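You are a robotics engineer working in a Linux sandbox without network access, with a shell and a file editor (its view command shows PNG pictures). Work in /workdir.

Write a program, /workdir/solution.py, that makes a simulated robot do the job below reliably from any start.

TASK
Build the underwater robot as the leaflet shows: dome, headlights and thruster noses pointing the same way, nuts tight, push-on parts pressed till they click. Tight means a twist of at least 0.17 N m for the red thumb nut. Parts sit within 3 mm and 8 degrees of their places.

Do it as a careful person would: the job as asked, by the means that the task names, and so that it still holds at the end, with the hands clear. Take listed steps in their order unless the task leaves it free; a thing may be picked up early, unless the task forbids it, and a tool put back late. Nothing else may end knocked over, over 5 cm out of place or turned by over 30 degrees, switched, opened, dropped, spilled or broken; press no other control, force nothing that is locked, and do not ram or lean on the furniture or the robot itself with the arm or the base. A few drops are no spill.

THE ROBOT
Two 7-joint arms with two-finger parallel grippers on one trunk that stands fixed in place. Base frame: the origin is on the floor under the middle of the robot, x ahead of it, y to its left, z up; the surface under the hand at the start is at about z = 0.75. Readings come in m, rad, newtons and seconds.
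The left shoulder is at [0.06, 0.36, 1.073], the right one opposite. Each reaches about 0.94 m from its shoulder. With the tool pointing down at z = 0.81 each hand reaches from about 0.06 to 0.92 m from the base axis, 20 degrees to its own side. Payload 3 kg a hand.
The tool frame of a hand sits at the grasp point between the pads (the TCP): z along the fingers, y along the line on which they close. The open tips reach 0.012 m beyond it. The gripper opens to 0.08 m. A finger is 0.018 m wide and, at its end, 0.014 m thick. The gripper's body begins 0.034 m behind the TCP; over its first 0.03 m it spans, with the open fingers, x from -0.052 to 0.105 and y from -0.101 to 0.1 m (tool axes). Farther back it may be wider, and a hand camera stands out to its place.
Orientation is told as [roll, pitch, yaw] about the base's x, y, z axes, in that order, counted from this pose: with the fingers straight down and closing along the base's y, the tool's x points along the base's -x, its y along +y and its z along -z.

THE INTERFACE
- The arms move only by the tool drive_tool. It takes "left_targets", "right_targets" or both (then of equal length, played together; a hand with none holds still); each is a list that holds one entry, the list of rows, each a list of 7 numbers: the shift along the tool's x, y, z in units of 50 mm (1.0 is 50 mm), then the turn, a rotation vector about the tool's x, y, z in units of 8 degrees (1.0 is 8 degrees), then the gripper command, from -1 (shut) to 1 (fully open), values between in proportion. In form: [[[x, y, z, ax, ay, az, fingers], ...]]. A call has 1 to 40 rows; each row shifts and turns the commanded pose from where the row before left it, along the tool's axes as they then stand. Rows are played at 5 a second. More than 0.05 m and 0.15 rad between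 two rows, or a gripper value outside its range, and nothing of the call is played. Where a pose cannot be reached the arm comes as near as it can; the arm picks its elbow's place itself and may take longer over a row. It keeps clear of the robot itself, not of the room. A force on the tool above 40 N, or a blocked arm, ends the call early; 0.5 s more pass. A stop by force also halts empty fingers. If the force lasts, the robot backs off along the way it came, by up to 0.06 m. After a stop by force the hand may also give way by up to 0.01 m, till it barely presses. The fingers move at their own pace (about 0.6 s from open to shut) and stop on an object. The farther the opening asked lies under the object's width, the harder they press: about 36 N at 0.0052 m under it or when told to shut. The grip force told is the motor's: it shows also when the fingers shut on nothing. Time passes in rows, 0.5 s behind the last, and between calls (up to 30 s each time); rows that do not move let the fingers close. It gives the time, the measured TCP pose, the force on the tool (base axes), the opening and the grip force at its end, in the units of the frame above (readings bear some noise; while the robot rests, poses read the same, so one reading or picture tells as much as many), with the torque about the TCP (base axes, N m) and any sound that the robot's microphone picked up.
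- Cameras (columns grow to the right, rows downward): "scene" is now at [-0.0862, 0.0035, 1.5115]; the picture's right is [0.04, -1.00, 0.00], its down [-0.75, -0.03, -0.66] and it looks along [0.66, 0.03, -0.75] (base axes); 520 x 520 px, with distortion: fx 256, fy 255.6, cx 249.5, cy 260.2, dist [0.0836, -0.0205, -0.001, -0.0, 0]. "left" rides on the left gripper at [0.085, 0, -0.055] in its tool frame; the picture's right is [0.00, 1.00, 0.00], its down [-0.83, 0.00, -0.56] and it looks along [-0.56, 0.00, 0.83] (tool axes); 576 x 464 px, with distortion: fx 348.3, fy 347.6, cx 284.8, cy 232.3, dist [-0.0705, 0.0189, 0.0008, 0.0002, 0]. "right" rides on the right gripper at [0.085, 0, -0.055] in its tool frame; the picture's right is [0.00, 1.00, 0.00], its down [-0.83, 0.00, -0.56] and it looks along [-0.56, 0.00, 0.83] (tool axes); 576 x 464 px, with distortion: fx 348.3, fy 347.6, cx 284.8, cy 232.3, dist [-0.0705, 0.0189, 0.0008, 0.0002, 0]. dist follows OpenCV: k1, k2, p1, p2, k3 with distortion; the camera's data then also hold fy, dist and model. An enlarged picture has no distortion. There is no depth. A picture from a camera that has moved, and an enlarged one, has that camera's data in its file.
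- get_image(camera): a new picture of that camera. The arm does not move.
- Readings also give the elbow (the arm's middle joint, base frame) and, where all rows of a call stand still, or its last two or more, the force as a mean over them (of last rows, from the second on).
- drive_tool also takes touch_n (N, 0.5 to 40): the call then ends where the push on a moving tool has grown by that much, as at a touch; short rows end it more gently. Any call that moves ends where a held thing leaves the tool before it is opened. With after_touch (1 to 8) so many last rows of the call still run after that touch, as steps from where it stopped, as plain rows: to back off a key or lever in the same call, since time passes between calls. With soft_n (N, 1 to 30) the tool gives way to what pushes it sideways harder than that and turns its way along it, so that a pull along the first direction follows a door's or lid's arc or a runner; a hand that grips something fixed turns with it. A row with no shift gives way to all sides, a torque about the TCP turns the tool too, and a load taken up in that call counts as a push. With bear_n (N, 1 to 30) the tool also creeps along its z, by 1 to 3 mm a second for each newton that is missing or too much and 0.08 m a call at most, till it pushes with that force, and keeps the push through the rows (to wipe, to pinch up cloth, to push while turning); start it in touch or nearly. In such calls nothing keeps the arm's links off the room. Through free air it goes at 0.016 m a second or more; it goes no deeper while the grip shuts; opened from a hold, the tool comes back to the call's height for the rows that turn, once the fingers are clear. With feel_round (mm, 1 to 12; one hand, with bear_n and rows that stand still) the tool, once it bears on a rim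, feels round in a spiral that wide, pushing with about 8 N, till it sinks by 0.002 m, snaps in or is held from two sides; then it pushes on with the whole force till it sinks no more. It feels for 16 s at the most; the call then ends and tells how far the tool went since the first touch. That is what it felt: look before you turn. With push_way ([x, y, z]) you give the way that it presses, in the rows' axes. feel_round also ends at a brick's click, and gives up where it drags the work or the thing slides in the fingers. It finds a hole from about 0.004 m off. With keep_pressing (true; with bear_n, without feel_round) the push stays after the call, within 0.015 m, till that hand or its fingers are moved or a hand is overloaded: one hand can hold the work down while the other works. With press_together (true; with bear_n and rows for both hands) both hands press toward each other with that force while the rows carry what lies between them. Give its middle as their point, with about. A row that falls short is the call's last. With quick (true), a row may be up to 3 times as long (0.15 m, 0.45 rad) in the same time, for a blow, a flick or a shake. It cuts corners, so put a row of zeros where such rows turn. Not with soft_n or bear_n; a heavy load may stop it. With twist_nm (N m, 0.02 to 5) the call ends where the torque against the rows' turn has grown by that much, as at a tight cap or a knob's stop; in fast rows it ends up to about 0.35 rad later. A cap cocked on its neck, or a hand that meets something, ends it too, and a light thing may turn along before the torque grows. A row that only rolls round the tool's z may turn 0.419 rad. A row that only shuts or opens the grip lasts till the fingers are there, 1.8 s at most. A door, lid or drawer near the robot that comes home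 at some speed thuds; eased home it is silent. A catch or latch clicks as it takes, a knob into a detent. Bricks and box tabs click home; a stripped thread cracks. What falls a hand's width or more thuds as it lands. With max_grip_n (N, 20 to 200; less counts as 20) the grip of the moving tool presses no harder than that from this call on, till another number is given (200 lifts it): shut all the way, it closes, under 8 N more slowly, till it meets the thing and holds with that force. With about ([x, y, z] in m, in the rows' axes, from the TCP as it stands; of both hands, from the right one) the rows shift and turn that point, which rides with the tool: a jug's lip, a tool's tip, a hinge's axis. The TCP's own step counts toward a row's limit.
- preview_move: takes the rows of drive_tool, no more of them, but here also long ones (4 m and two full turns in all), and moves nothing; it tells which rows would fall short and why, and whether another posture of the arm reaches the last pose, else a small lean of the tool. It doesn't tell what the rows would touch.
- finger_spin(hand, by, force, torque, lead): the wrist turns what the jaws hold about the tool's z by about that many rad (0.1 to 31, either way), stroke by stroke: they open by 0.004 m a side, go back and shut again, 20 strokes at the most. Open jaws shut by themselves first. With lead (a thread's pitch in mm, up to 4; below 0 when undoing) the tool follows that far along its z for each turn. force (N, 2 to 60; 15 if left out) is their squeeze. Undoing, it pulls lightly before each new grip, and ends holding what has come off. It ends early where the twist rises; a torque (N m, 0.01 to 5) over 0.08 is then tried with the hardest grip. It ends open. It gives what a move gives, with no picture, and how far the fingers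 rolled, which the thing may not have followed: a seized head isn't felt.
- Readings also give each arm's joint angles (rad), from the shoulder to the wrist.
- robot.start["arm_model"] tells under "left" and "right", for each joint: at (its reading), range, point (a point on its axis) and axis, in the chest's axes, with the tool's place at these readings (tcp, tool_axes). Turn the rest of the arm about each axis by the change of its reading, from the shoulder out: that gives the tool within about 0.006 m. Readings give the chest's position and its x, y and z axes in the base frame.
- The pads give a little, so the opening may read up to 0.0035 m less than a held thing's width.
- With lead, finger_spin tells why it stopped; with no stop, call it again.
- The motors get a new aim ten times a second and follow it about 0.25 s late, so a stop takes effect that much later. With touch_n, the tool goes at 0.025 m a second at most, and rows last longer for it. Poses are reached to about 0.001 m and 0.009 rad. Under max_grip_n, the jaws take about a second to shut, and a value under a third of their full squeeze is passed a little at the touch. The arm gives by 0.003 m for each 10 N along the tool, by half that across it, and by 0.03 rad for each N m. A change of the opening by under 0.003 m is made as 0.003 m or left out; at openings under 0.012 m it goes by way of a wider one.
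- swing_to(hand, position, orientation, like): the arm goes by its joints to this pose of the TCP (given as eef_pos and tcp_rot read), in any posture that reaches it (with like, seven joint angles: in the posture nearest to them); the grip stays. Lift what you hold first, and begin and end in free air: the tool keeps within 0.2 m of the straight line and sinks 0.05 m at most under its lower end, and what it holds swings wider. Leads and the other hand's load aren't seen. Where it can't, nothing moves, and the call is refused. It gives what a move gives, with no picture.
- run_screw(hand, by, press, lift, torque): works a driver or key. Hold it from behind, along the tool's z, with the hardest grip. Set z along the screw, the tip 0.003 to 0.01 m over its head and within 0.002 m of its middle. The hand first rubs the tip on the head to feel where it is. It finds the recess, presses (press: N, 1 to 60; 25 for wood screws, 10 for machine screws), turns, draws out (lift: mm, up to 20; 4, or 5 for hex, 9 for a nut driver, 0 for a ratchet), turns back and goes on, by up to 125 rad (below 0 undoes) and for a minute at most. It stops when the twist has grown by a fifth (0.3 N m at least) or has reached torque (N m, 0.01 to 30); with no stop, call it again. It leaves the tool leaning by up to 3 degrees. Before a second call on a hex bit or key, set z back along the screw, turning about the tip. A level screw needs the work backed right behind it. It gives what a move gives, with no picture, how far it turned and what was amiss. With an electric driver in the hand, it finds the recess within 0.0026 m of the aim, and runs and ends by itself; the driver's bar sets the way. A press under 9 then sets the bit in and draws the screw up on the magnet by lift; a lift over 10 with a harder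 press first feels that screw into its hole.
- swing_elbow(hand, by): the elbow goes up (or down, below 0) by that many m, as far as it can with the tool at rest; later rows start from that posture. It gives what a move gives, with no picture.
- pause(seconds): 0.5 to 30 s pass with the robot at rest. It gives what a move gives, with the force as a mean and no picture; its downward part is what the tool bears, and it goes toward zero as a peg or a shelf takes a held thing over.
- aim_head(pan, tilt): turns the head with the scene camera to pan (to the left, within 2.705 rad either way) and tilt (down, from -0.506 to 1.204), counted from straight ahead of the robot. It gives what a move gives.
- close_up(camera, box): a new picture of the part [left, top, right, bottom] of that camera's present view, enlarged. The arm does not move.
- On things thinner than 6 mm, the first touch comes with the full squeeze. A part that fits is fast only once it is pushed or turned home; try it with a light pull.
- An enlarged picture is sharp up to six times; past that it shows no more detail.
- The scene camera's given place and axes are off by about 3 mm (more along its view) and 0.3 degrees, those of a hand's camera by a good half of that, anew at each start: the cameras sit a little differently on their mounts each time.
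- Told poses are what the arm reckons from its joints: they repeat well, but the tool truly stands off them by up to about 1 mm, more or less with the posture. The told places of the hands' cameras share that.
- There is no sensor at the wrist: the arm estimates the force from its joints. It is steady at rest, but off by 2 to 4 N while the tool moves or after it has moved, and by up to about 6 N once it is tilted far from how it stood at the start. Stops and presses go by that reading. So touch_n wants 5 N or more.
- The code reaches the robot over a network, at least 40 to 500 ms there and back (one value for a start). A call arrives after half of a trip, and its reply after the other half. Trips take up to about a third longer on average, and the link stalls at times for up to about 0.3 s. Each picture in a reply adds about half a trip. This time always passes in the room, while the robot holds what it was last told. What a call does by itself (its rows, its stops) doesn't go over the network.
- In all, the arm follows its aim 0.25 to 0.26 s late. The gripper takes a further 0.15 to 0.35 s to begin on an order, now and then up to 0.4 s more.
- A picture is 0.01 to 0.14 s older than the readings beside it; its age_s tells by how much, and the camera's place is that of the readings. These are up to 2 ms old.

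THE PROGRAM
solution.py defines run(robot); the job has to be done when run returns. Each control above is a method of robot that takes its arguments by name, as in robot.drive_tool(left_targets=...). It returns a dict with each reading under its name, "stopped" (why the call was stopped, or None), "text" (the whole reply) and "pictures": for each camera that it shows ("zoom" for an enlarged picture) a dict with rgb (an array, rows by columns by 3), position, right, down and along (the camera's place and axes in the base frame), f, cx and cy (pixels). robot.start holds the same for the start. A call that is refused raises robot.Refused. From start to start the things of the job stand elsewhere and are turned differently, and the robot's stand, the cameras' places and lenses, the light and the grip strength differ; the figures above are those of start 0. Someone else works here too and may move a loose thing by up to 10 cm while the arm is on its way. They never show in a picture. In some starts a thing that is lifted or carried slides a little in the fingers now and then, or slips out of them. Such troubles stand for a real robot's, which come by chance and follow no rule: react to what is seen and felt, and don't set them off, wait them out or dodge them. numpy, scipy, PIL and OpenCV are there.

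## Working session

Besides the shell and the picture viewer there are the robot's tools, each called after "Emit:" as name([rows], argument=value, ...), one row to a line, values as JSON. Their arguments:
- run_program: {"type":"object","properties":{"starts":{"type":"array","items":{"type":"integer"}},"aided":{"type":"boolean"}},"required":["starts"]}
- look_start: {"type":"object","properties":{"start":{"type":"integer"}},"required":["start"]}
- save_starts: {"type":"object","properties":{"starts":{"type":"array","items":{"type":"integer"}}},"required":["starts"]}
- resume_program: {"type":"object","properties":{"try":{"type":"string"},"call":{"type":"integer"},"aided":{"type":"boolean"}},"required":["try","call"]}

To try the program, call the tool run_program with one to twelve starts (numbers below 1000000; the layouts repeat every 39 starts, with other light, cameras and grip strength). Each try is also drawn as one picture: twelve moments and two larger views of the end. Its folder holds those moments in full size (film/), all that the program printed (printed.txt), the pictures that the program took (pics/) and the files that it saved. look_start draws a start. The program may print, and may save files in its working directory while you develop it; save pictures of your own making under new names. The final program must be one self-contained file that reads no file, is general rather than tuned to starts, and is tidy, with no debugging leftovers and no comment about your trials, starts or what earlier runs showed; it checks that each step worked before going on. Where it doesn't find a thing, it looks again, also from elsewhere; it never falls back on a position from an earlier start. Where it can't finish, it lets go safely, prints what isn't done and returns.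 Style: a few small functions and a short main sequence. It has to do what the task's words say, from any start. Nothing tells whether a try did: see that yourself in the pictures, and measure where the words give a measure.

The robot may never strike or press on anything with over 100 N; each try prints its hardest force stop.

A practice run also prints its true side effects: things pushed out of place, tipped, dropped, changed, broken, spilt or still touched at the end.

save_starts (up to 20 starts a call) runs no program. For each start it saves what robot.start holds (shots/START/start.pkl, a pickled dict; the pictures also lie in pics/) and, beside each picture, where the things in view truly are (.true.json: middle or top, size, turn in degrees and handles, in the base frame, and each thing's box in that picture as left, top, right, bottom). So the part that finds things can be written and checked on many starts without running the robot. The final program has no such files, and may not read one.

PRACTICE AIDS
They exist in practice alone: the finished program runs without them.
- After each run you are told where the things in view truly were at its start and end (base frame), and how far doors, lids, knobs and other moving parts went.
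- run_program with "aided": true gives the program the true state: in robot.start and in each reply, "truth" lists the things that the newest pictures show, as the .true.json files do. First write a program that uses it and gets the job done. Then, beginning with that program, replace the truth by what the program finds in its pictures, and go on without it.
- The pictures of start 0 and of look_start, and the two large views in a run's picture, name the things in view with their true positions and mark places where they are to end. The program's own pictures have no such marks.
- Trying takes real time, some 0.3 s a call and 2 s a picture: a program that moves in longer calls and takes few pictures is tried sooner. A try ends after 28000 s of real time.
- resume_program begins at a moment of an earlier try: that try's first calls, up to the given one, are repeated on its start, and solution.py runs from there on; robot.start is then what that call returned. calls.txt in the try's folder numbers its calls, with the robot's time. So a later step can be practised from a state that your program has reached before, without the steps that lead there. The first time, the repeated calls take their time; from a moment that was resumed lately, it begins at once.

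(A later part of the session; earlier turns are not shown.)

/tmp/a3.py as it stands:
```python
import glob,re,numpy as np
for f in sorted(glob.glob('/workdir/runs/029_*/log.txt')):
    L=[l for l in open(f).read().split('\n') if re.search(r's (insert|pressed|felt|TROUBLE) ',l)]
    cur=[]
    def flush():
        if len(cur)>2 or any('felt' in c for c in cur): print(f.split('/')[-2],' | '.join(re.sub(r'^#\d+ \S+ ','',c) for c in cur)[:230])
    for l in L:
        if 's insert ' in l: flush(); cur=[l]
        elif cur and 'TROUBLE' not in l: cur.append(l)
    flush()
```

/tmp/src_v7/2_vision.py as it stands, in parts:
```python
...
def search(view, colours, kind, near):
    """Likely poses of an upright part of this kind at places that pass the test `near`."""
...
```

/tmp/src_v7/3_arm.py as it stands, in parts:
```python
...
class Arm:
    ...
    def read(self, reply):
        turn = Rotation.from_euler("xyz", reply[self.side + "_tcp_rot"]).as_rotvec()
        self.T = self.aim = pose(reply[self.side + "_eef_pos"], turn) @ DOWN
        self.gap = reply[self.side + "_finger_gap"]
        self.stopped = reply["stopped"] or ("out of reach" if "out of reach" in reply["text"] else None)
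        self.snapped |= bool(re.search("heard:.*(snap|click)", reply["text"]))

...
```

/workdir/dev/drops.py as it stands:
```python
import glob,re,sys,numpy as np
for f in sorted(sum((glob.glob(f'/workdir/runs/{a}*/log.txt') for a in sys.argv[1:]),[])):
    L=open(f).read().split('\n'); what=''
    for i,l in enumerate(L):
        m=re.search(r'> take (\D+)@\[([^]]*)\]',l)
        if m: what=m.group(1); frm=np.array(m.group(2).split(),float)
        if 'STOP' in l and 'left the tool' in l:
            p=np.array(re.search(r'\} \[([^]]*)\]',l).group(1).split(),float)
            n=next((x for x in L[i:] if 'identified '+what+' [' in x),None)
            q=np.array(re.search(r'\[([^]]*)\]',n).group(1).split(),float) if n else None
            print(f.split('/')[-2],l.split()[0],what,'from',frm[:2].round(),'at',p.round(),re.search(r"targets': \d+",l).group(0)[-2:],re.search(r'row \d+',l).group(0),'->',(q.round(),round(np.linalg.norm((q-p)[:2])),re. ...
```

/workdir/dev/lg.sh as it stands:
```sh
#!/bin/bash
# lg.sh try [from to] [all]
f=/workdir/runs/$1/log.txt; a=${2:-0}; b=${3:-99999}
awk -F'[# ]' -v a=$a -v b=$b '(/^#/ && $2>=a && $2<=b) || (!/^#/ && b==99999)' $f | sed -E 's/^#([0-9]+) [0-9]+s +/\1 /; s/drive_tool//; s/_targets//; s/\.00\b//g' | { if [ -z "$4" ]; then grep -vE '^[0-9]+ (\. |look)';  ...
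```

```bash
cd /workdir; cat > dev/sum.sh <<'E'
cd /workdir; for d in runs/$1_*; do echo "== $d $(cat $d/printed.txt | head -3)"; grep -h "TROUBLE\|Traceback" $d/log.txt | sed 's/TROUBLE //; s/stopped in row.*hand)://' | cut -c1-110; done; python3 dev/drops.py $1 | tail -20
E
bash dev/sum.sh 030;  sed -i 's/029/030/' /tmp/a3.py; python3 /tmp/a3.py | sed 's/insert //; s/pressed //g; s/ off//' | grep "felt\|30 \["; grep -h "passed its limit" runs/030*/log.txt | cut -c1-250
```

```text
== runs/030_start117 
== runs/030_start118 
#41 150s a propeller guard is not where it was
#178 469s the right arm was stopped on its way:  the held thing left the tool; the commanded pose is now the m
#256 642s the right arm was stopped on its way:  the held thing left the tool; the commanded pose is now the m
== runs/030_start119 
== runs/030_start120 
#96 287s the right arm was stopped on its way:  the held thing left the tool; the commanded pose is now the me
#244 699s the right arm was stopped on its way:  the held thing left the tool; the commanded pose is now the m
#511 1565s a thumb nut does not get tight
#590 1771s the right arm was stopped on its way:  the held thing left the tool; the commanded pose is now the 
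== runs/030_start121 
#75 242s the left arm was stopped on its way:  the held thing left the tool; the commanded pose is now the mea
#79 249s the propeller guard has slipped out
#306 802s the right arm was stopped on its way:  the held thing left the tool; the commanded pose is now the m
#310 808s the battery pack has slipped out
#656 1781s the right arm was stopped on its way:  the held thing left the tool; the commanded pose is now the 
== runs/030_start122 
#39 156s a thruster is not where it was
#86 300s the right arm was stopped on its way:  the held thing left the tool; the commanded pose is now the me
#323 821s the right arm was stopped on its way:  the held thing left the tool; the commanded pose is now the m
#355 946s the right arm was stopped on its way:  the held thing left the tool; the commanded pose is now the m
#359 952s the thruster has slipped out
#676 1907s the propeller does not click in
== runs/030_start92 
#122 349s a ballast weight is not where it was
#207 560s the right arm was stopped on its way:  the held thing left the tool; the commanded pose is now the m
#211 567s the battery pack has slipped out
#324 842s the right arm was stopped on its way:  the held thing left the tool; the commanded pose is now the m
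#412 1143s the thruster does not click in
#466 1269s a thruster is not where it was
#608 1630s a thumb nut does not get tight
== runs/030_start93 
#43 157s the fingers met something beside the thumb nut
== runs/030_start94 
#534 1352s a propeller guard is not where it was
== runs/030_start95 
== runs/030_start96 
#90 251s the propeller guard stands otherwise than it seemed
#180 481s a ballast weight is not where it was
== runs/030_start97 
#519 1242s the propeller does not click in
#524 1253s the propeller did not get down to the table
#528 1259s the propeller has turned in the fingers
030_start118 #178 ballast weight from [ 793. -139.] at [ 794. -141.  842.] 27 row 4 -> (array([ 787., -146.,  749.]), 9, 'lean 0')
030_start118 #256 headlight from [ 715. -222.] at [664. -15. 812.] 20 row 20 -> (array([756.,  41., 755.]), 108, 'lean 79')
030_start120 #96 thruster from [711. -97.] at [710. -96. 866.] 22 row 4 -> (array([713., -93., 748.]), 4, 'lean 0')
030_start120 #244 headlight from [ 746. -259.] at [628. -76. 870.] 21 row 15 -> (array([ 650., -110.,  748.]), 40, 'lean 1')
030_start120 #590 beacon from [ 776. -214.] at [713. -69. 892.] 28 row 14 -> (array([724., -92., 747.]), 26, 'lean 1')
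030_start121 #75 propeller guard from [665. 160.] at [673. 231. 868.] 22 row 9 -> (array([671., 192., 748.]), 39, 'lean 0')
030_start121 #306 battery pack from [ 805. -180.] at [ 798. -166.  848.] 28 row 5 -> (array([ 792., -171.,  764.]), 7, 'lean 89')
030_start121 #656 thumb nut from [ 611. -105.] at [ 610. -108.  870.] 13 row 7 -> (array([ 612., -107.,  751.]), 2, 'lean 1')
030_start122 #86 thruster from [646. -21.] at [645. -20. 855.] 20 row 4 -> (array([650., -16., 747.]), 6, 'lean 0')
030_start122 #323 thruster from [ 712. -360.] at [ 710. -353.  858.] 32 row 5 -> (array([ 716., -369.,  758.]), 17, 'lean 72')
030_start122 #355 thruster from [ 716. -369.] at [ 700. -433.  797.] 26 row 26 -> (array([ 667., -422.,  755.]), 34, 'lean 69')
030_start92 #207 battery pack from [ 804. -289.] at [ 791. -259.  847.] 32 row 6 -> (array([ 805., -285.,  749.]), 30, 'lean 0')
030_start92 #324 thruster from [ 588. -149.] at [606. -74. 889.] 26 row 10 -> (array([ 690., -245.,  755.]), 191, 'lean 70')
030_start120 thruster [-1.03 0.00 6.66] | 20 [0.87 0.72 5.86] False | 25 [-3.05 -2.27 1.66] False | 30 [-2.27 -2.08 -0.04] True
030_start122 propeller [0.69 -0.41 7.25] | 20 [0.60 -0.28 1.35] False | 25 [1.62 0.03 1.95] False | 30 [1.47 0.34 0.25] False
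030_start95 ballast weight [-0.05 -0.06 5.98] | felt [-5.16 4.76 0.38]
#347 758s    . drive_tool {'right_targets': 1} [630.60 6.20 805.80] [0.00 -35.07 90.58] gap 52.40 F [0.60 -0.20 -2.20] Tz 1.00 q [-0.41 1.13 0.94 1.85 -0.59 0.39 -0.94] STOP row 1 (right hand): the force on the tool passed its limit at 40 N (the read
#519 1452s    . drive_tool {'right_targets': 5, 'bear_n': 20, 'push_way': [0.002999995500002025, -0.0019999896666796834, 0.9999935000130415]} [571.10 43.60 856.30] [0.00 -0.29 58.44] gap 11.20 F [-2.60 0.20 2.90] Tz -12.00 q [0.32 0.62 0.38 1.81 -0.3
```

```bash
cd /workdir; F() { W=260 dev/lg.sh "$@" | grep -v " fit \|mount\|frame check" | sed 's/ q \[[^]]*\] / /; s/, .push_way.: \[[^]]*\]//; s/(right hand): //; s/the force on the tool changed by as much as was asked/touch/' | cut -c1-215; }; F 030_start120 484 511 all; F 030_start120 511 560; echo;  F 030_start92 590 608 all; F 030_start92 608 660
```

```text
484 . finger_spin {'hand': 'right', 'by': 4.5, 'force': 28, 'torque': 0.28, 'lead': 1.0} [589.70 62.90 849.60] [0.23 0.29 -36.61] gap 37.40 F [1.20 -0.10 0.80] Tz 3  fingers rolled: 4.503 | strokes: 2
485 .  {'right': 1} [589.70 62.60 868.20] [0.23 0.29 -36.61] gap 37.40 F [1.60 1.30 0.90] Tz 7  
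486 .  {'right': 34} [590.20 63.20 868.20] [0.29 -0.17 -138.88] gap 37.40 F [0 2.10 0.80] Tz -12  
487 .  {'right': 1, 'touch_n': 8} [590.10 63.10 850.10] [0.29 -0.17 -139.11] gap 37.40 F [-0.70 0.60 0.50] Tz 18  
488 . finger_spin {'hand': 'right', 'by': 4.5, 'force': 28, 'torque': 0.28, 'lead': 1.0} [589.20 62.90 849.40] [-0.11 0 -37.01] gap 37.40 F [-0.50 0.10 1.90] Tz 19  fingers rolled: 4.503 | strokes: 2
489 .  {'right': 1} [588.90 62.80 866.50] [-0.11 0 -37.01] gap 37.40 F [0.40 -0.20 1.10] Tz 16  
490 .  {'right': 34} [589 63.10 867.10] [0.29 -0.29 -138.60] gap 37.40 F [1.10 0.20 1.50] Tz -7  
491 .  {'right': 1, 'touch_n': 8} [589.70 62.80 849] [0.29 -0.29 -138.77] gap 37.40 F [-0.50 0.20 1.80] Tz 9  
492 . finger_spin {'hand': 'right', 'by': 4.5, 'force': 28, 'torque': 0.28, 'lead': 1.0} [590 62.80 848.60] [-0.23 0 -36.38] gap 37.70 F [-0.10 0.20 1.50] Tz 25  fingers rolled: 4.503 | strokes: 2
493 .  {'right': 1} [589.10 62.80 866.10] [-0.23 0 -36.38] gap 37.70 F [0.60 -0.30 0.80] Tz -4  
494 .  {'right': 34} [588.90 62.90 866.60] [0.29 0.17 -139] gap 37.70 F [0.90 1.50 1.90] Tz -1  
495 .  {'right': 1, 'touch_n': 8} [590 62.50 847.90] [0.29 0.17 -139.17] gap 37.70 F [0.30 -0.50 2.50] Tz 4  
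496 . finger_spin {'hand': 'right', 'by': 4.5, 'force': 28, 'torque': 0.28, 'lead': 1.0} [589.90 62.70 847.50] [-0.11 -0.17 -37.18] gap 36.20 F [-0.50 0.40 1.90] Tz 10  fingers rolled: 4.503 | strokes: 2
497 .  {'right': 1} [589.50 62.80 865.40] [-0.11 -0.17 -37.18] gap 36.20 F [-0.30 -0.70 0.70] Tz -13  
498 .  {'right': 34} [589.30 62.70 868.90] [0 0.17 -138.48] gap 36.20 F [0.80 0.40 1.30] Tz 4  
499 .  {'right': 1, 'touch_n': 8} [589.30 63 851.20] [0 0.17 -138.60] gap 36.20 F [1 0.20 1.10] Tz 22  
500 . finger_spin {'hand': 'right', 'by': 4.5, 'force': 28, 'torque': 0.28, 'lead': 1.0} [589.90 62.80 850.30] [0.11 -0.11 -36.38] gap 37.60 F [1.70 1.90 1.20] Tz 28  fingers rolled: 4.503 | strokes: 2
501 .  {'right': 1} [589.60 62.40 867.70] [0.11 -0.11 -36.38] gap 37.60 F [0 1.30 0.30] Tz 8  
502 .  {'right': 34} [589.70 62.60 868.10] [0 0.52 -138.88] gap 37.60 F [1.10 -0.30 1] Tz 1  
503 .  {'right': 1, 'touch_n': 8} [590.30 62.80 850.60] [0 0.52 -139] gap 37.60 F [-0.50 0.40 1.50] Tz 29  
504 . finger_spin {'hand': 'right', 'by': 4.5, 'force': 28, 'torque': 0.28, 'lead': 1.0} [589.40 63 849.80] [0.06 -0.11 -37.01] gap 37.10 F [-0.10 0.60 0.80] Tz -7  fingers rolled: 4.503 | strokes: 2
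505 .  {'right': 1} [589.10 63 867.70] [0.11 -0.11 -36.90] gap 37.10 F [0.10 0.60 0.40] Tz -3  
506 .  {'right': 34} [589.30 63.10 867.20] [-0.11 0.52 -138.83] gap 37.10 F [0 1.40 0.80] Tz 7  
507 .  {'right': 1, 'touch_n': 8} [589.20 63.50 849.30] [-0.11 0.40 -139] gap 37.10 F [-1 -0.10 2.10] Tz 6  
508 . finger_spin {'hand': 'right', 'by': 4.5, 'force': 28, 'torque': 0.28, 'lead': 1.0} [589.70 63.10 848.80] [0.17 -0.11 -36.73] gap 37.40 F [-0.10 -0.20 3] Tz 10  fingers rolled: 4.503 | strokes: 2
509 .  {'right': 1} [589.60 62.80 866.70] [0.17 -0.11 -36.73] gap 37.40 F [0.60 0.40 -0.30] Tz 7  
510 .  {'right': 34} [589.30 62.60 866.80] [-0.11 -0.06 -138.71] gap 37.40 F [-0.50 0.80 0.40] Tz 0  
511 .  {'right': 1, 'touch_n': 8} [588.90 62.40 848.60] [-0.23 0 -138.88] gap 37.30 F [-0.90 0.70 0.90] Tz 1 STOP row 1 touch 
511 TROUBLE a thumb nut does not get tight
511 > overview
511 TROUBLE a thumb nut does not get tight
511 > overview
525 seen propeller [670.97 -219.46 750] moved [2.99 0.64 -0] -2.11 score 0.92 0.92
525 seen propeller guard [626.73 240.74 750] moved [0.07 -0.25 -0] 0.07 score 0.57 0.98
525 > install thumb nut[-28 -50]
525 > tighten thumb nut@[590.07 63.23 830.17]35.11
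528 refit deck [0.07 -2.27 0.44] -0.10 share 0.85 354
538 refit deck [0.11 -0.37 0.09] -0.14 share 0.96 318
538 verify thumb nut [-0.24 0.17 -0.02] [0.04 -0.38 0.04] 0.96
538 > install propeller[22 45]
543 refit deck [-0.52 2.28 -0.56] 0.03 share 0.93 484
543 > take propeller@[671.08 -219.72 750]38.57 right cost 1.0 tilt 0 w 12 to [689.24 19.06 832.69] lean 0
546 seen propeller [579.76 -268.25 750] moved [-1.89 0.33 0] -0.22 score 0.89 0.77
546 seen propeller [669.39 -219.93 750] moved [-1.68 -0.21 -0] 0.36 score 0.83 0.72
549 > insert propeller@[669.39 -219.93 750]38.93 deck@[642.02 39.44 826.13]-85.10
552 refit deck [0.18 0.24 0.13] 0.06 share 0.92 305
552 held propeller [-0.32 0.51 -0.02] [0 0 -0.07] share 0.81
555 insert propeller off [0 0.43 7.12]
557 pressed 20 [0.91 0.46 1.02] True
560 > install propeller[22 -45]

591 refit deck [-0.07 -0.14 0.15] -0.05 share 0.94 241
591 held thumb nut [-2.35 -0.18 -3.06] [-2.06 1.19 -0.06] share 0.94
592 .  {'right': 1} [671 93.10 871.10] [0.23 -2.52 60.62] gap 22.60 F [3.20 2.40 -0.70] Tz -21  
594 refit deck [-0.16 0.02 -0.24] -0 share 0.94 241
594 held thumb nut [-0.30 -0.14 -0.17] [-0 -0 0.10] share 0.95
595 .  {'right': 2} [671.30 92.30 864.30] [0.23 -2.52 60.62] gap 22.60 F [1.80 1.40 -0.80] Tz -3  
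597 .  {'right': 10, 'touch_n': 8} [671.80 92.50 861.80] [0.29 -2.41 60.62] gap 22.60 F [1.60 3.70 -0.40] Tz -9 STOP row 8 touch 
597 insert thumb nut off [0.53 0.20 9.39]
598 . finger_spin {'hand': 'right', 'by': 2.0358034449615485, 'force': 28, 'torque': 0.28, 'lead': 1.0} [671.60 93.80 861.20] [2.18 1.09 -55.92] gap 35.60 F [4 1.20 -0.40] Tz -10  fingers rolled: 2.042 | strokes: 2
599 .  {'right': 1} [671.60 93.80 861.20] [2.18 1.09 -55.92] gap 40.80 F [4.10 1.20 -0.40] Tz -10  
600 .  {'right': 3} [670.90 93 881.30] [2.29 1.09 -55.92] gap 40.80 F [3.20 2 -3] Tz -11  
601 .  {'right': 1} [670.60 91.10 910.40] [2.18 1.09 -55.92] gap 40.80 F [2.90 -0.30 -1.10] Tz -17  
601 > install thumb nut[-28 50]
601 > tighten thumb nut@[669.01 92.31 830.04]0.55
602 .  {'right': 40} [670 92.10 889.40] [0 0.11 -141] gap 35.60 F [4.10 3 -1.90] Tz -17  
604 refit deck [2.24 -1.29 0.14] 0.10 share 0.95 586
605 .  {'right': 1} [672 91 868.10] [0 0.11 -141] gap 35.60 F [2.40 1.90 -1.30] Tz -10  
606 .  {'right': 1, 'touch_n': 8} [671.90 91.20 850] [-0.06 0.11 -141] gap 35.60 F [2.40 1.10 0.40] Tz -9  
607 . finger_spin {'hand': 'right', 'by': 4.5, 'force': 28, 'torque': 0.28, 'lead': 1.0} [672.10 90.60 850.50] [-0.06 0.11 -141] gap 0 F [2.70 0.80 0.10] Tz -8 STOP e shut, and hold nothing heard: thud | fingers rol
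608 .  {'right': 2} [671.70 91.20 900.10] [-0.06 0.17 -141] gap 35.90 F [1.60 2.50 -1.80] Tz -2  
608 TROUBLE a thumb nut does not get tight
608 > overview
608 TROUBLE a thumb nut does not get tight
608 > overview
622 seen propeller [690.25 -166.37 750] moved [-1.76 -3.57 -0] -4.83 score 0.87 0.84
622 spot [710 -140 758] 0.53
622 > look_round
633 spot [710 -140 758] 1.48
633 identified thumb nut [699.41 -139.75 760.68] lean 89.53 match 0.76 edges 0.88
633 > move_aside thumb nut@[699.41 -139.75 761.97]71.49 lean 90
633 > move_aside propeller@[690.49 -167.53 750]39.71
633 > take propeller@[690.49 -167.53 750]39.71 right cost 0.9 tilt 0 w 12 to [742.93 -301.72 750] lean 0
636 seen propeller [689.58 -166.78 750] moved [-0.91 0.75 0] 0.98 score 0.83 0.81
636 seen propeller [646.92 -222.49 750] moved [-0.66 0.94 -0] 0.48 score 0.86 0.80
639 > put_down propeller@[689.58 -166.78 750]40.69 right cost 0.9 tilt 0 w 12 to [742.93 -301.72 750] lean 0
642 held propeller [0.86 1.12 -1.52] [0.49 -0.84 0.03] share 0.76
648 seen propeller [741.46 -302.94 750] moved [-1.47 -1.22 -0] 1.44 score 0.88 0.76
648 > move_aside thumb nut@[699.41 -139.75 761.97]71.49 lean 90
648 > take thumb nut@[699.41 -139.75 761.97]71.49 lean 90 right cost 7.8 tilt 66 w 24 to [608.95 -359.64 750.94] lean 9
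651 seen thumb nut [700.90 -141 761.97] moved [1.49 -1.24 -0] 0.32 score 0.86 0.93
654 > put_down thumb nut@[700.90 -141 761.97]71.81 right cost 7.8 tilt 66 w 24 to [608.95 -359.64 750.94] lean 9
657 held thumb nut [-0.17 -2.78 -1.07] [-5.01 -0.06 -0.02] share 0.99
```

```bash
cd /workdir; grep -h "insert thumb nut off" runs/02[789]*/log.txt runs/030*/log.txt | sed 's/.* \([0-9.-]*\)\]/\1/' | sort -n | tr '\n' ' '; echo; F() { W=260 dev/lg.sh "$@" | grep -v " fit \|mount\|frame check" | sed 's/ q \[[^]]*\] / /; s/, .push_way.: \[[^]]*\]//; s/(right hand): //; s/the force on the tool changed by as much as was asked/touch/' | cut -c1-215; }; F 030_start122 662 690 all; echo; F 030_start97 508 535 all; echo; F 030_start95 340 352 all
```

```text
4.90 4.92 5.14 5.18 5.33 5.35 5.35 5.37 5.41 5.52 5.56 5.58 5.65 5.67 5.70 5.82 5.85 5.87 5.90 5.92 5.93 5.93 5.94 5.96 5.98 6.02 6.02 6.03 6.03 6.03 6.06 6.08 6.08 6.10 6.13 6.13 6.14 6.14 6.16 6.17 6.18 6.19 6.20 6.21 6.21 6.21 6.25 6.25 6.31 6.34 6.36 6.38 6.38 6.44 6.44 6.44 6.45 6.47 6.50 6.50 6.50 6.52 6.53 6.54 6.56 6.57 6.57 6.58 6.63 6.63 6.65 6.74 6.75 6.79 6.83 6.88 7.00 7.09 7.31 7.77 9.39 
662 .  {'right': 2} [592.10 -181.50 806.80] [0.11 0.11 64.40] gap 20 F [-0.70 0.60 1.20] Tz 23  
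663 .  {'right': 1, 'touch_n': 8} [592.60 -181.70 772] [0 0.11 64.40] gap 20 F [-2.50 -0.50 2.10] Tz 15  
664 .  {'right': 1} [592.10 -181.70 772.10] [0 0.11 64.40] gap 11.20 F [-2.40 -1.60 3.30] Tz 14  
664 > insert propeller@[592.17 -181.64 750]19.38 deck@[646.88 3.08 826.61]-87.83
665 .  {'right': 19} [693 -17.80 872.60] [0 0.11 76.83] gap 11.20 F [-2 -0.70 0.50] Tz 10  
667 refit deck [0.03 0.09 0.06] -0.01 share 0.91 387
667 held propeller [-0.52 0.59 0.02] [-0 -0 -0.16] share 0.86
668 .  {'right': 2} [693.50 -17.60 865.40] [0 0.11 77.29] gap 11.20 F [-2.40 -0.80 -0.10] Tz 12  
670 .  {'right': 9, 'touch_n': 8} [694.20 -17.40 862] [0 0.11 77.29] gap 11.20 F [-2.70 -1.10 1] Tz 18 STOP row 6 touch 
670 insert propeller off [0.69 -0.41 7.25]
671 .  {'right': 5, 'bear_n': 20} [694 -17.60 856.10] [0 0 77.41] gap 11.20 F [-8.50 -3.60 18.10] Tz 20  
672 .  {'right': 1, 'touch_n': 5} [694 -17.70 856.10] [0 0.11 77.29] gap 11.20 F [-2.20 0.60 2.40] Tz 20 STOP row 1 touch 
672 pressed 20 [0.60 -0.28 1.35] False
673 .  {'right': 5, 'bear_n': 25} [694.30 -17.10 855.10] [-0.23 -0.11 77.41] gap 11.40 F [-11.20 -4.70 24.20] Tz 22  
674 .  {'right': 1, 'touch_n': 5} [694.90 -17.50 856.70] [-0.23 -0.23 77.41] gap 11.20 F [-2.50 1.10 6.80] Tz 8 STOP row 1 touch 
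674 pressed 25 [1.62 0.03 1.95] False
675 .  {'right': 5, 'bear_n': 30} [694.90 -17.20 855] [-0.23 -0.23 77.41] gap 11.40 F [-12 -6.40 29.80] Tz 8  
676 .  {'right': 1, 'touch_n': 5} [694.80 -17.20 855] [-0.11 -0.23 77.29] gap 11.20 F [-0.30 1.30 4.60] Tz 9 STOP row 1 touch 
676 pressed 30 [1.47 0.34 0.25] False
676 TROUBLE the propeller does not click in
677 .  {'right': 4, 'touch_n': 10} [694.70 -17.50 858.50] [-0.11 -0.11 77.29] gap 11.20 F [-0.70 0.60 1.80] Tz 8  
677 > put_down propeller@[694.06 -17.13 836.42]32.11 right cost 0.1 tilt 0 w 11 to [788.74 -137.38 750] lean 0
678 .  {'right': 16} [789.90 -137.60 773.30] [0 0.34 107.03] gap 11.20 F [-1.10 -0.20 3.40] Tz 11  
680 held propeller [0.27 0.55 1.11] [-2.88 2.86 -0.09] share 0.78
681 .  {'right': 12, 'touch_n': 7} [790.80 -139.30 770.80] [0.29 -3.78 107.20] gap 11.20 F [-2.20 -0.40 6] Tz 16  
682 .  {'right': 1} [790.20 -139.40 769.60] [0.29 -3.78 107.20] gap 16.40 F [-1.70 0.80 2.10] Tz 20  
683 .  {'right': 3} [790.60 -140.50 789.20] [0.40 -3.84 107.20] gap 16.40 F [-2.20 -0.60 1.60] Tz 0  
684 .  {'right': 1} [790.90 -143.20 820] [0.29 -3.78 107.20] gap 16.40 F [-2.10 0 0.70] Tz 9  
686 seen propeller [790.19 -138.06 750] moved [1.44 -0.68 0] -2.61 score 0.91 0.83
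686 > overview
687 .  {'right': 19} [700.30 -9.30 1076.60] [0.17 34.26 -180.02] gap 79.60 F [-1.90 -2.70 -0.10] Tz 33  
690 .  {'right': 9} [700.80 -230.20 1076.20] [0.23 34.21 -180.02] gap 79.60 F [0.40 -1.60 0.90] Tz 26  

508 .  {'right': 1, 'touch_n': 8} [666.50 -169.50 771.30] [-0.11 0.11 86.17] gap 20 F [-1.20 -1.70 0.90] Tz 18  
509 .  {'right': 1} [666.60 -169.50 771.30] [-0.11 0.11 86.17] gap 11.20 F [-1.30 -1.80 0.80] Tz 20  
509 > insert propeller@[666.29 -170.10 750]26.28 deck@[643.36 37.49 824.89]-89.59
510 .  {'right': 18} [688.50 16.30 870.40] [-0.17 -0.11 90.53] gap 11.20 F [-1.20 -3.30 -1.50] Tz 17  
512 refit deck [0.15 0.90 -1.11] 0.10 share 0.86 344
512 held propeller [0.10 -0.15 -0.06] [0 -0 -0.04] share 0.89
513 .  {'right': 2} [689 17.60 862.20] [-0.17 -0.11 90.41] gap 11.20 F [-2.40 -2.50 7.70] Tz 16  
515 .  {'right': 9, 'touch_n': 8} [688.90 17.40 862.20] [-0.23 0.40 90.41] gap 11.20 F [-0.10 -1.80 1] Tz 13 STOP row 4 touch 
515 insert propeller off [0.02 -0.24 11.07]
516 .  {'right': 5, 'bear_n': 20} [689.80 21 860.20] [-0.57 0 90.53] gap 11.20 F [-1.80 2.10 17.10] Tz 12  
517 .  {'right': 1, 'touch_n': 5} [689.20 20 859.90] [-0.40 0.11 90.47] gap 11.20 F [-0.50 -2.80 2.80] Tz 11 STOP row 1 touch 
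517 pressed 20 [0.50 2.51 8.77] False
518 .  {'right': 5, 'bear_n': 25, 'feel_round': 3} [688.60 24.30 853.70] [-0.52 -0.11 90.58] gap 11.40 F [-0.40 -2 1.90] Tz 11 STOP row 5 (
519 .  {'right': 1, 'touch_n': 5} [689.50 24.20 859.40] [-0.52 0 90.58] gap 11.40 F [0 -1.30 0.50] Tz 6  
519 pressed 25 [0.85 6.75 8.26] False
519 TROUBLE the propeller does not click in
520 .  {'right': 4, 'touch_n': 10} [688.60 24.20 874.10] [-0.52 -0.11 90.53] gap 11.40 F [0.10 -1.50 0.90] Tz 12  
520 > put_down propeller@[688.65 23.59 852.74]30.59 right cost 0.0 tilt 0 w 11 to [772.68 -121.37 750] lean 0
521 .  {'right': 16} [772.90 -120.40 786] [-0.29 0 90.64] gap 11.40 F [-0.40 -1.40 0.40] Tz 10  
523 held propeller [0.15 -0.13 6.31] [-1.66 0.96 0.13] share 0.59
524 .  {'right': 10, 'touch_n': 7} [773.10 -121.30 772.80] [-0.11 -1.32 90.53] gap 11.40 F [-1.30 -1.70 2.10] Tz 6 STOP row 9 touch 
524 TROUBLE the propeller did not get down to the table
525 .  {'right': 4, 'touch_n': 10} [772.30 -121.30 786.60] [-0.11 -1.32 90.53] gap 11.40 F [-1.20 -1.60 1.50] Tz 0  
525 > put_down propeller@[772.39 -121.66 771.54]30.73 right cost 0.3 tilt 2 w 11 to [772.69 -121.38 750] lean 0
526 .  {'right': 10} [772.60 -121.20 780] [-0.29 -1.89 90.53] gap 11.40 F [0.40 -1.70 0.80] Tz 12  
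528 held propeller [-5.80 -9.05 0.60] [-31.99 18.68 -0.35] share 0.66
528 TROUBLE the propeller has turned in the fingers
529 .  {'right': 4, 'touch_n': 10} [771.60 -121.20 794.30] [-0.17 -1.89 90.53] gap 11.40 F [-0.80 -0.60 0.40] Tz 2  
529 > put_down propeller@[771.35 -132.15 779.81]30.34 right cost 0.1 tilt 39 w 11 to [619.91 -200.06 754.05] lean 37
530 .  {'right': 16} [625.50 -189.80 783.60] [0 -2.01 64.11] gap 11.40 F [0.70 -0.90 1.50] Tz 11  
532 held propeller [3.09 5.15 -0.12] [3.81 -2.19 0.01] share 0.76
533 .  {'right': 12, 'touch_n': 7} [624.50 -193 773.40] [0 2.58 64.11] gap 11.40 F [-0.90 -2.10 4.50] Tz 11  
534 .  {'right': 1} [624.80 -193.50 773.40] [0 2.75 64.11] gap 16.40 F [-0.60 -4.10 -0.50] Tz 9  
535 .  {'right': 3} [623.90 -192.50 790.90] [0 2.69 64] gap 16.40 F [0.30 -0.80 -1.40] Tz 5  

340 refit deck [0.80 -0.04 0.90] 0.11 share 0.92 595
340 verify deck [0.02 0.02 -0.02] [0.14 0.02 0] 0.92
340 > install thumb nut[-28 50]
341 .  {'left': 15} [430.20 448.90 1081.30] [0.11 0.11 -0.06] gap 75 F [-0.10 1.50 0.10] Tz 3  
342 . swing_to {'hand': 'left', 'position': [0.43, 0.45, 1.08], 'orientation': [0, 0, 0], 'like': [0.1, -0.3, 0.1, 2.4, 0, 1.0, 0.2]} [430.50 450.20 1080.10] [0.11 0.11 -0.17] gap 75 F [-0.50 0.60 0.30] Tz 5  
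343 .  {'right': 18} [667.10 93.30 902.50] [-0.11 0.11 59.82] gap 28.30 F [-0.10 1.70 0.60] Tz -2  
345 refit deck [-1.29 -0.57 -1.02] -0.02 share 0.91 381
345 > take thumb nut@[574.07 -134.26 750]-0 right cost 0.7 tilt 0 w 24 to [667.68 92.20 831.27] lean 0
346 .  {'right': 11} [573.20 -133.60 818.20] [0.17 -0.29 74.89] gap 32.30 F [-2.40 1.70 0.40] Tz -7  
348 seen thumb nut [640.77 -121.13 750] moved [0.41 -1.72 0] 0 score 0.89 0.92
348 seen thumb nut [575 -135.75 750] moved [0.92 -1.49 0] -0 score 0.89 0.93
349 .  {'right': 2} [574.90 -135.20 803.30] [0.17 -0.29 74.89] gap 32.30 F [-1.10 1.30 0.40] Tz 4  
350 .  {'right': 1, 'touch_n': 8} [574.80 -135.30 768.50] [0.17 -0.29 74.89] gap 32.30 F [-1.80 0.20 0.30] Tz -8  
351 .  {'right': 1} [574.70 -135.30 768.40] [0 0.17 74.89] gap 23.20 F [-1.60 0.20 -0.80] Tz -8  
351 > insert thumb nut@[575 -135.75 750]-0 deck@[616.20 63.97 826.25]-90.41
352 .  {'right': 22} [665.60 92.40 867.10] [-0.11 0.11 59.70] gap 23.20 F [-1 1.40 0.50] Tz 1  
```

```bash
cd /workdir; cat > /tmp/a8.py <<'E'
import glob,re,numpy as np,collections
np.set_printoptions(precision=2,suppress=True,linewidth=170)
D=collections.defaultdict(list)
V=lambda s:np.array(s.split(),float)
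for f in sorted(glob.glob('/workdir/runs/029_*/log.txt')+glob.glob('/workdir/runs/030_*/log.txt')):
    L=open(f).read().split('\n'); z=None; 
    for i,l in enumerate(L):
        m=re.search(r'> insert (.*?)@.* (deck|frame)@\[(.*?)\]',l)
        if m: z=V(m[3])[2]-(76 if m[2]=='deck' else 0)-750; kind=m[1]
        m=re.search(r' refit \w+ \[(.*?)\] .* (\d+)$',l)
        if m and z is not None and int(m[2])>=50: z+=V(m[1])[2]
        m=re.search(r's insert .* off \[(.*?)\]',l)
        if m: first=V(m[1])
        m=re.search(r'pressed 20 \[(.*?)\] (\w+)',l)
        if m:
            off=V(m[1]); p=re.search(r"'(left|right)_targets.*\} \[(.*?)\] \[(.*?)\] gap \S+ F \[(.*?)\]",L[i-2]); r=re.search(r"\} \[(.*?)\] \[(.*?)\] gap \S+ F \[(.*?)\]",L[i-1])
            if off[2]<2.5:
                a=np.radians(V(p[3])[2]); R=np.array([[-np.cos(a),-np.sin(a)],[-np.sin(a),np.cos(a)]])
                F=V(p[4])[:2]-V(r[3])[:2]
                D[kind,p[1]].append(np.r_[R@off[:2],R@F,off[:2],F,off[2],z,m[2]=='True',first[2]])
for k,v in sorted(D.items()):
    v=np.array(v); c=v[v[:,10]>0]
    print(f'{k[0]:16}{k[1]:6}',len(v),'tool off',v[:,:2].mean(0),v[:,:2].std(0),'F',v[:,2:4].mean(0),v[:,2:4].std(0),'base',v[:,4:6].mean(0),'F',v[:,6:8].mean(0),'z',c[:,8].mean().round(2),c[:,8].std().round(2),'zest',c[:,9].mean().round(2),c[:,9].std().round(2),'slope',np.polyfit(c[:,9],c[:,8],1)[0].round(2) if len(c)>3 else '')
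E
python3 /tmp/a8.py
```

```text
battery pack    right  21 tool off [ 0.1  -0.02] [0.41 0.15] F [ 6.05 -4.59] [1.3  2.81] base [-0.09 -0.03] F [-6.12 -5.2 ] z 0.55 0.37 zest -0.65 0.62 slope -0.19
beacon          right  16 tool off [-0.82 -0.2 ] [0.3  0.16] F [0.4  7.73] [0.9  1.82] base [-0.24  0.81] F [-6.47 -4.26] z -0.81 0.51 zest 0.55 0.69 slope -0.3
float           left   87 tool off [-0.79  0.16] [0.4  0.24] F [ 4.52 -1.38] [1.88 4.82] base [ 0.57 -0.3 ] F [-5.58  3.64] z -0.21 0.39 zest 0.1 0.51 slope -0.18
headlight       left   2 tool off [0.27 0.33] [0.04 0.17] F [ 4.88 -6.11] [0.   0.19] base [0.33 0.27] F [-6.05  4.95] z 0.12 0.18 zest -0.43 0.14 slope 
headlight       right  42 tool off [ 0.44 -0.22] [0.5  0.26] F [3.79 5.53] [1.55 1.56] base [ 0.22 -0.43] F [-5.54 -3.78] z 0.33 0.52 zest -0.66 0.75 slope -0.52
propeller       left   1 tool off [-1.08 -0.07] [0. 0.] F [ 1.41 -3.67] [0. 0.] base [ 0.19 -1.07] F [-3.9  0.5] z nan nan zest nan nan slope 
propeller       right  33 tool off [-0.17 -0.29] [0.52 0.32] F [5.82 4.08] [2.49 1.9 ] base [0.45 0.11] F [-5.95 -4.37] z 0.94 0.44 zest 0.72 0.52 slope -0.53
propeller guard left   40 tool off [-0.28  0.26] [0.53 0.21] F [ 3.65 -4.25] [5.22 3.39] base [ 0.38 -0.22] F [-6.53  4.43] z -0.32 0.4 zest 0.19 0.56 slope -0.11
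propeller guard right  4 tool off [-0.24 -0.32] [0.58 0.11] F [8.29 1.43] [3.63 0.52] base [ 0.4  -0.06] F [-6.82 -4.9 ] z 0.23 0.55 zest 0.41 0.3 slope 
thruster        left   8 tool off [-0.34 -0.06] [0.43 0.32] F [5.95 2.98] [2.18 1.34] base [ 0.34 -0.06] F [-5.96  2.96] z 0.56 0.36 zest -1.08 0.48 slope -0.49
thruster        right  35 tool off [-0.22  0.23] [0.47 0.24] F [ 5.47 -5.15] [2.37 2.4 ] base [0.27 0.24] F [-5.64 -5.41] z 0.23 0.44 zest -0.46 0.53 slope -0.0/tmp/a8.py:23: RuntimeWarning: Mean of empty slice.
  print(f'{k[0]:16}{k[1]:6}',len(v),'tool off',v[:,:2].mean(0),v[:,:2].std(0),'F',v[:,2:4].mean(0),v[:,2:4].std(0),'base',v[:,4:6].mean(0),'F',v[:,6:8].mean(0),'z',c[:,8].mean().round(2),c[:,8].std().round(2),'zest',c[:,9].mean().round(2),c[:,9].std().round(2),'slope',np.polyfit(c[:,9],c[:,8],1)[0].round(2) if len(c)>3 else '')
numpy/_core/_methods.py:144: RuntimeWarning: invalid value encountered in scalar divide
  ret = ret.dtype.type(ret / rcount)
numpy/_core/_methods.py:222: RuntimeWarning: Degrees of freedom <= 0 for slice
  ret = _var(a, axis=axis, dtype=dtype, out=out, ddof=ddof,
numpy/_core/_methods.py:180: RuntimeWarning: invalid value encountered in divide
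  arrmean = um.true_divide(arrmean, div, out=arrmean,
numpy/_core/_methods.py:214: RuntimeWarning: invalid value encountered in scalar divide
  ret = ret.dtype.type(ret / rcount)
```

```bash
cd /workdir; F() { W=300 dev/lg.sh "$@" | grep -v " fit \|mount\|frame check" | sed 's/ q \[[^]]*\] / /; s/, .push_way.: \[[^]]*\]//; s/(right hand): //; s/the force on the tool changed by as much as was asked/touch/' | cut -c1-235; }; F 030_start117 338 353 all; echo; F 030_start95 513 524 all; echo;  F 030_start92 402 413 all; F 030_start92 413 470; F 030_start93 41 43 all
```

```text
338 .  {'right': 29} [631.50 3.50 825.90] [0.29 -35.35 89.90] gap 46.40 F [1.10 -1.20 -4.10] Tz 12  
340 refit frame [-1.35 -0.88 0.42] 0.61 share 0.69 113
340 held pressure hull [3.08 0.08 2.20] [-0.08 0.22 -0.12] share 0.93
341 .  {'right': 1} [630.50 6.30 823.90] [-0.23 -35.29 91.10] gap 46.40 F [1.20 -1.20 -4.60] Tz 5  
343 refit frame [0.83 -0.57 0.43] -0.35 share 0.61 111
343 held pressure hull [0.10 0.26 -0] [-0 0 -0] share 0.92
344 .  {'right': 2} [630.70 5.30 816.90] [0.40 -34.78 90.81] gap 46.40 F [0.50 -1.20 -3.70] Tz 14  
346 .  {'right': 10, 'touch_n': 8} [630.80 5.90 805.20] [0 -35.07 90.70] gap 46.40 F [0.70 0.50 -3.20] Tz 10 STOP row 10 touch 
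346 insert pressure hull off [-0.37 0.01 0.89]
347 .  {'right': 1} [630.60 6.20 805.80] [0 -35.07 90.58] gap 52.40 F [0.60 -0.20 -2.20] Tz 1 STOP row 1 the force on the tool passed its limit at 40 N (the readings are from after the stop) stops so far: 1, the hardest at 40 N
348 .  {'right': 3} [631.10 -5.80 822.10] [0 -35.07 90.58] gap 52.40 F [0.80 -0.70 -1.40] Tz -2  stops so far: 1, the hardest at 40 N
349 .  {'right': 1} [630.50 -22.40 846.30] [-0.11 -35.07 90.58] gap 52.40 F [0.30 -0.80 -1.20] Tz -19  stops so far: 1, the hardest at 40 N
349 > install pressure hull[12.05 0]
351 refit frame [0.39 1.04 0.01] -0.39 share 0.84 241
351 verify pressure hull [0.92 -0.19 0.23] [0.04 -0.08 -0.11] 0.89
351 > install deck[0 0]
352 .  {'right': 21} [430.20 -450.50 1079.20] [0.11 -0.11 0] gap 52.40 F [-1.30 0.50 -0.50] Tz -21  stops so far: 1, the hardest at 40 N
353 . swing_to {'hand': 'right', 'position': [0.43, -0.45, 1.08], 'orientation': [0, 0, 0], 'like': [-0.1, -0.3, -0.1, 2.4, 0, 1.0, -0.2]} [430.10 -449.90 1080.40] [0.23 0.23 -0.11] gap 52.40 F [-1.60 1.10 -0.10] Tz -7  stops so far: 1

513 .  {'right': 25} [571.40 43 871.70] [0 -0.17 58.44] gap 11.20 F [-0.80 1.20 -1.10] Tz -1  
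515 refit deck [-0.14 -0.01 -0.11] -0.03 share 0.80 443
515 held propeller [0.08 -0.13 -0.01] [0 0 -0.01] share 0.84
516 .  {'right': 2} [571.60 43.10 864.70] [0 -0.17 58.44] gap 11.20 F [0.50 1 -1] Tz 8  
518 .  {'right': 9, 'touch_n': 8} [571.30 42.90 860.50] [0.11 -0.17 58.44] gap 11.20 F [-0.80 1.60 -0.80] Tz -7 STOP row 7 touch 
518 insert propeller off [0.54 -0.24 6.92]
519 .  {'right': 5, 'bear_n': 20} [571.10 43.60 856.30] [0 -0.29 58.44] gap 11.20 F [-2.60 0.20 2.90] Tz -12 STOP row 5 the force on the tool passed its limit at 40 
520 .  {'right': 1, 'touch_n': 5} [571.30 43.50 861.10] [0 -0.17 58.44] gap 11.20 F [-0.90 0.90 -1] Tz -13  stops so far: 1, the hardest at 40 N
520 pressed 20 [0.62 0.63 7.52] False
521 .  {'right': 5, 'bear_n': 25, 'feel_round': 3} [572.20 40.10 854.40] [0.17 -0.92 58.61] gap 11.20 F [-1.10 -0.20 -0.40] Tz -2 STOP row 5 it sank and bears again
522 .  {'right': 1, 'touch_n': 5} [571.70 39.70 854.40] [0.17 -0.80 58.61] gap 11.20 F [-3.20 -0.60 0] Tz -1 STOP row 1 touch stops so far: 1, the hardest at 40 N
522 pressed 25 [1.09 -2.94 0.82] True
523 .  {'right': 1} [572.90 39.60 854.50] [0.17 -0.80 58.61] gap 16.30 F [-0.60 0.80 -0.80] Tz -6  stops so far: 1, the hardest at 40 N
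524 .  {'right': 3} [572.10 39.30 874.30] [0.17 -0.92 58.61] gap 16.30 F [-1 0.80 -0.90] Tz -8  stops so far: 1, the hardest at 40 N

402 refit frame [0.33 0.02 -0.24] -0 share 0.88 362
402 held thruster [0.07 -2.15 0.05] [-6.36 -0.18 0.37] share 0.91
403 .  {'right': 1} [656.60 139.30 836.10] [0.11 -17.42 1.20] gap 25.50 F [0.90 1 0.10] Tz -10  
405 refit frame [-0.15 0.29 0.32] -0.17 share 0.86 351
405 held thruster [-0.24 -0.01 -0.02] [0 -0.05 0.16] share 0.84
406 .  {'right': 2} [656.20 138.50 829.60] [-0.17 -17.82 0.92] gap 25.50 F [1.90 1.80 0.40] Tz -13  
408 .  {'right': 10, 'touch_n': 8} [656 139.20 823] [-0.17 -17.82 0.97] gap 25.50 F [1.40 2.30 -0.10] Tz -15 STOP row 9 touch 
408 insert thruster off [-0.11 0.33 5.57]
409 .  {'right': 5, 'bear_n': 20} [656.10 139.50 822.90] [0.11 -17.99 0.69] gap 25.50 F [-4.30 -2.40 19.50] Tz -22  
410 .  {'right': 1, 'touch_n': 5} [655.20 139.30 822.80] [0.11 -17.99 0.69] gap 25.50 F [1.10 2.10 0.90] Tz -18 STOP row 1 touch 
410 pressed 20 [-0.31 0.45 5.40] False
411 .  {'right': 5, 'bear_n': 25, 'feel_round': 3} [648.40 138.10 817.40] [-0.29 -17.93 0.80] gap 25.50 F [1.60 0.60 2] Tz -18 STOP row 5 it sank and bears again, or is
412 .  {'right': 1, 'touch_n': 5} [648.80 137.80 823] [-0.29 -17.93 0.80] gap 25.50 F [2.10 2.80 1] Tz -17  
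412 pressed 25 [-6.75 -1.42 5.58] False
412 TROUBLE the thruster does not click in
413 .  {'right': 4, 'touch_n': 10} [649.50 138 838] [-0.17 -17.93 0.80] gap 25.50 F [1.70 3.40 -0.50] Tz -28  
413 > put_down thruster@[657.76 140.02 783.38]-89.59 right cost 1.5 tilt 18 w 25 to [759.98 123.45 750] lean 0
413 > put_down thruster@[657.76 140.02 783.38]-89.59 right cost 1.5 tilt 18 w 25 to [759.98 123.45 750] lean 0
416 held thruster [-0.19 1.03 -0.51] [2.09 0.02 -0.04] share 0.79
422 seen thruster [765.40 123.89 750] moved [5.43 0.44 -0] 1.84 score 0.89 0.79
422 > overview
436 seen thruster [767.19 121.44 750] moved [1.79 -2.44 -0] -0.93 score 0.82 0.77
436 > install thruster[-76 45]
441 refit frame [-0.43 1.48 -0.71] -0.06 share 0.95 519
441 > take thruster@[642.54 -282.67 750]-111.47 right cost 4.2 tilt 0 w 26 to [664.24 139.26 762.80] lean 0
444 seen thruster [641.61 -281.28 750] moved [-0.93 1.40 -0] 1.06 score 0.85 0.75
447 > insert thruster@[641.61 -281.28 750]-110.41 frame@[619.79 64.17 748.08]-89.32
450 refit frame [-0.29 -0.02 0.34] -0.03 share 0.92 383
450 held thruster [-1.26 1.82 -1.22] [1.63 0 -0.74] share 0.99
453 insert thruster off [-0.34 0.70 1.72]
455 pressed 20 [0.45 0.20 0.52] True
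458 > install thruster[-76 -45]
463 refit frame [-0.83 -4.95 0.53] -0.12 share 0.86 761
463 > take thruster@[768.30 123.93 750]-88.22 left cost 4.0 tilt 0 w 26 to [573.64 139.64 762.42] lean 0
466 seen thruster [765.58 123.74 750] moved [-2.72 -0.20 -0] 2.09 score 0.38 0.33
466 TROUBLE a thruster is not where it was
466 > overview
41 seen thumb nut [585.21 12.48 750] moved [-4.23 -1.06 -0] 0 score 0.85 0.90
42 .  {'left': 2} [585.50 11.80 805] [0.11 0.23 -44.98] gap 31.70 F [1.30 -1.10 -0.20] Tz -2  
43 .  {'left': 1, 'touch_n': 8} [585.30 12.60 789.80] [0.11 0.11 -44.98] gap 31.70 F [1 -0.70 -0.10] Tz -13 STOP row 1 (left hand): touch 
43 TROUBLE the fingers met something beside the thumb nut
43 > overview
```

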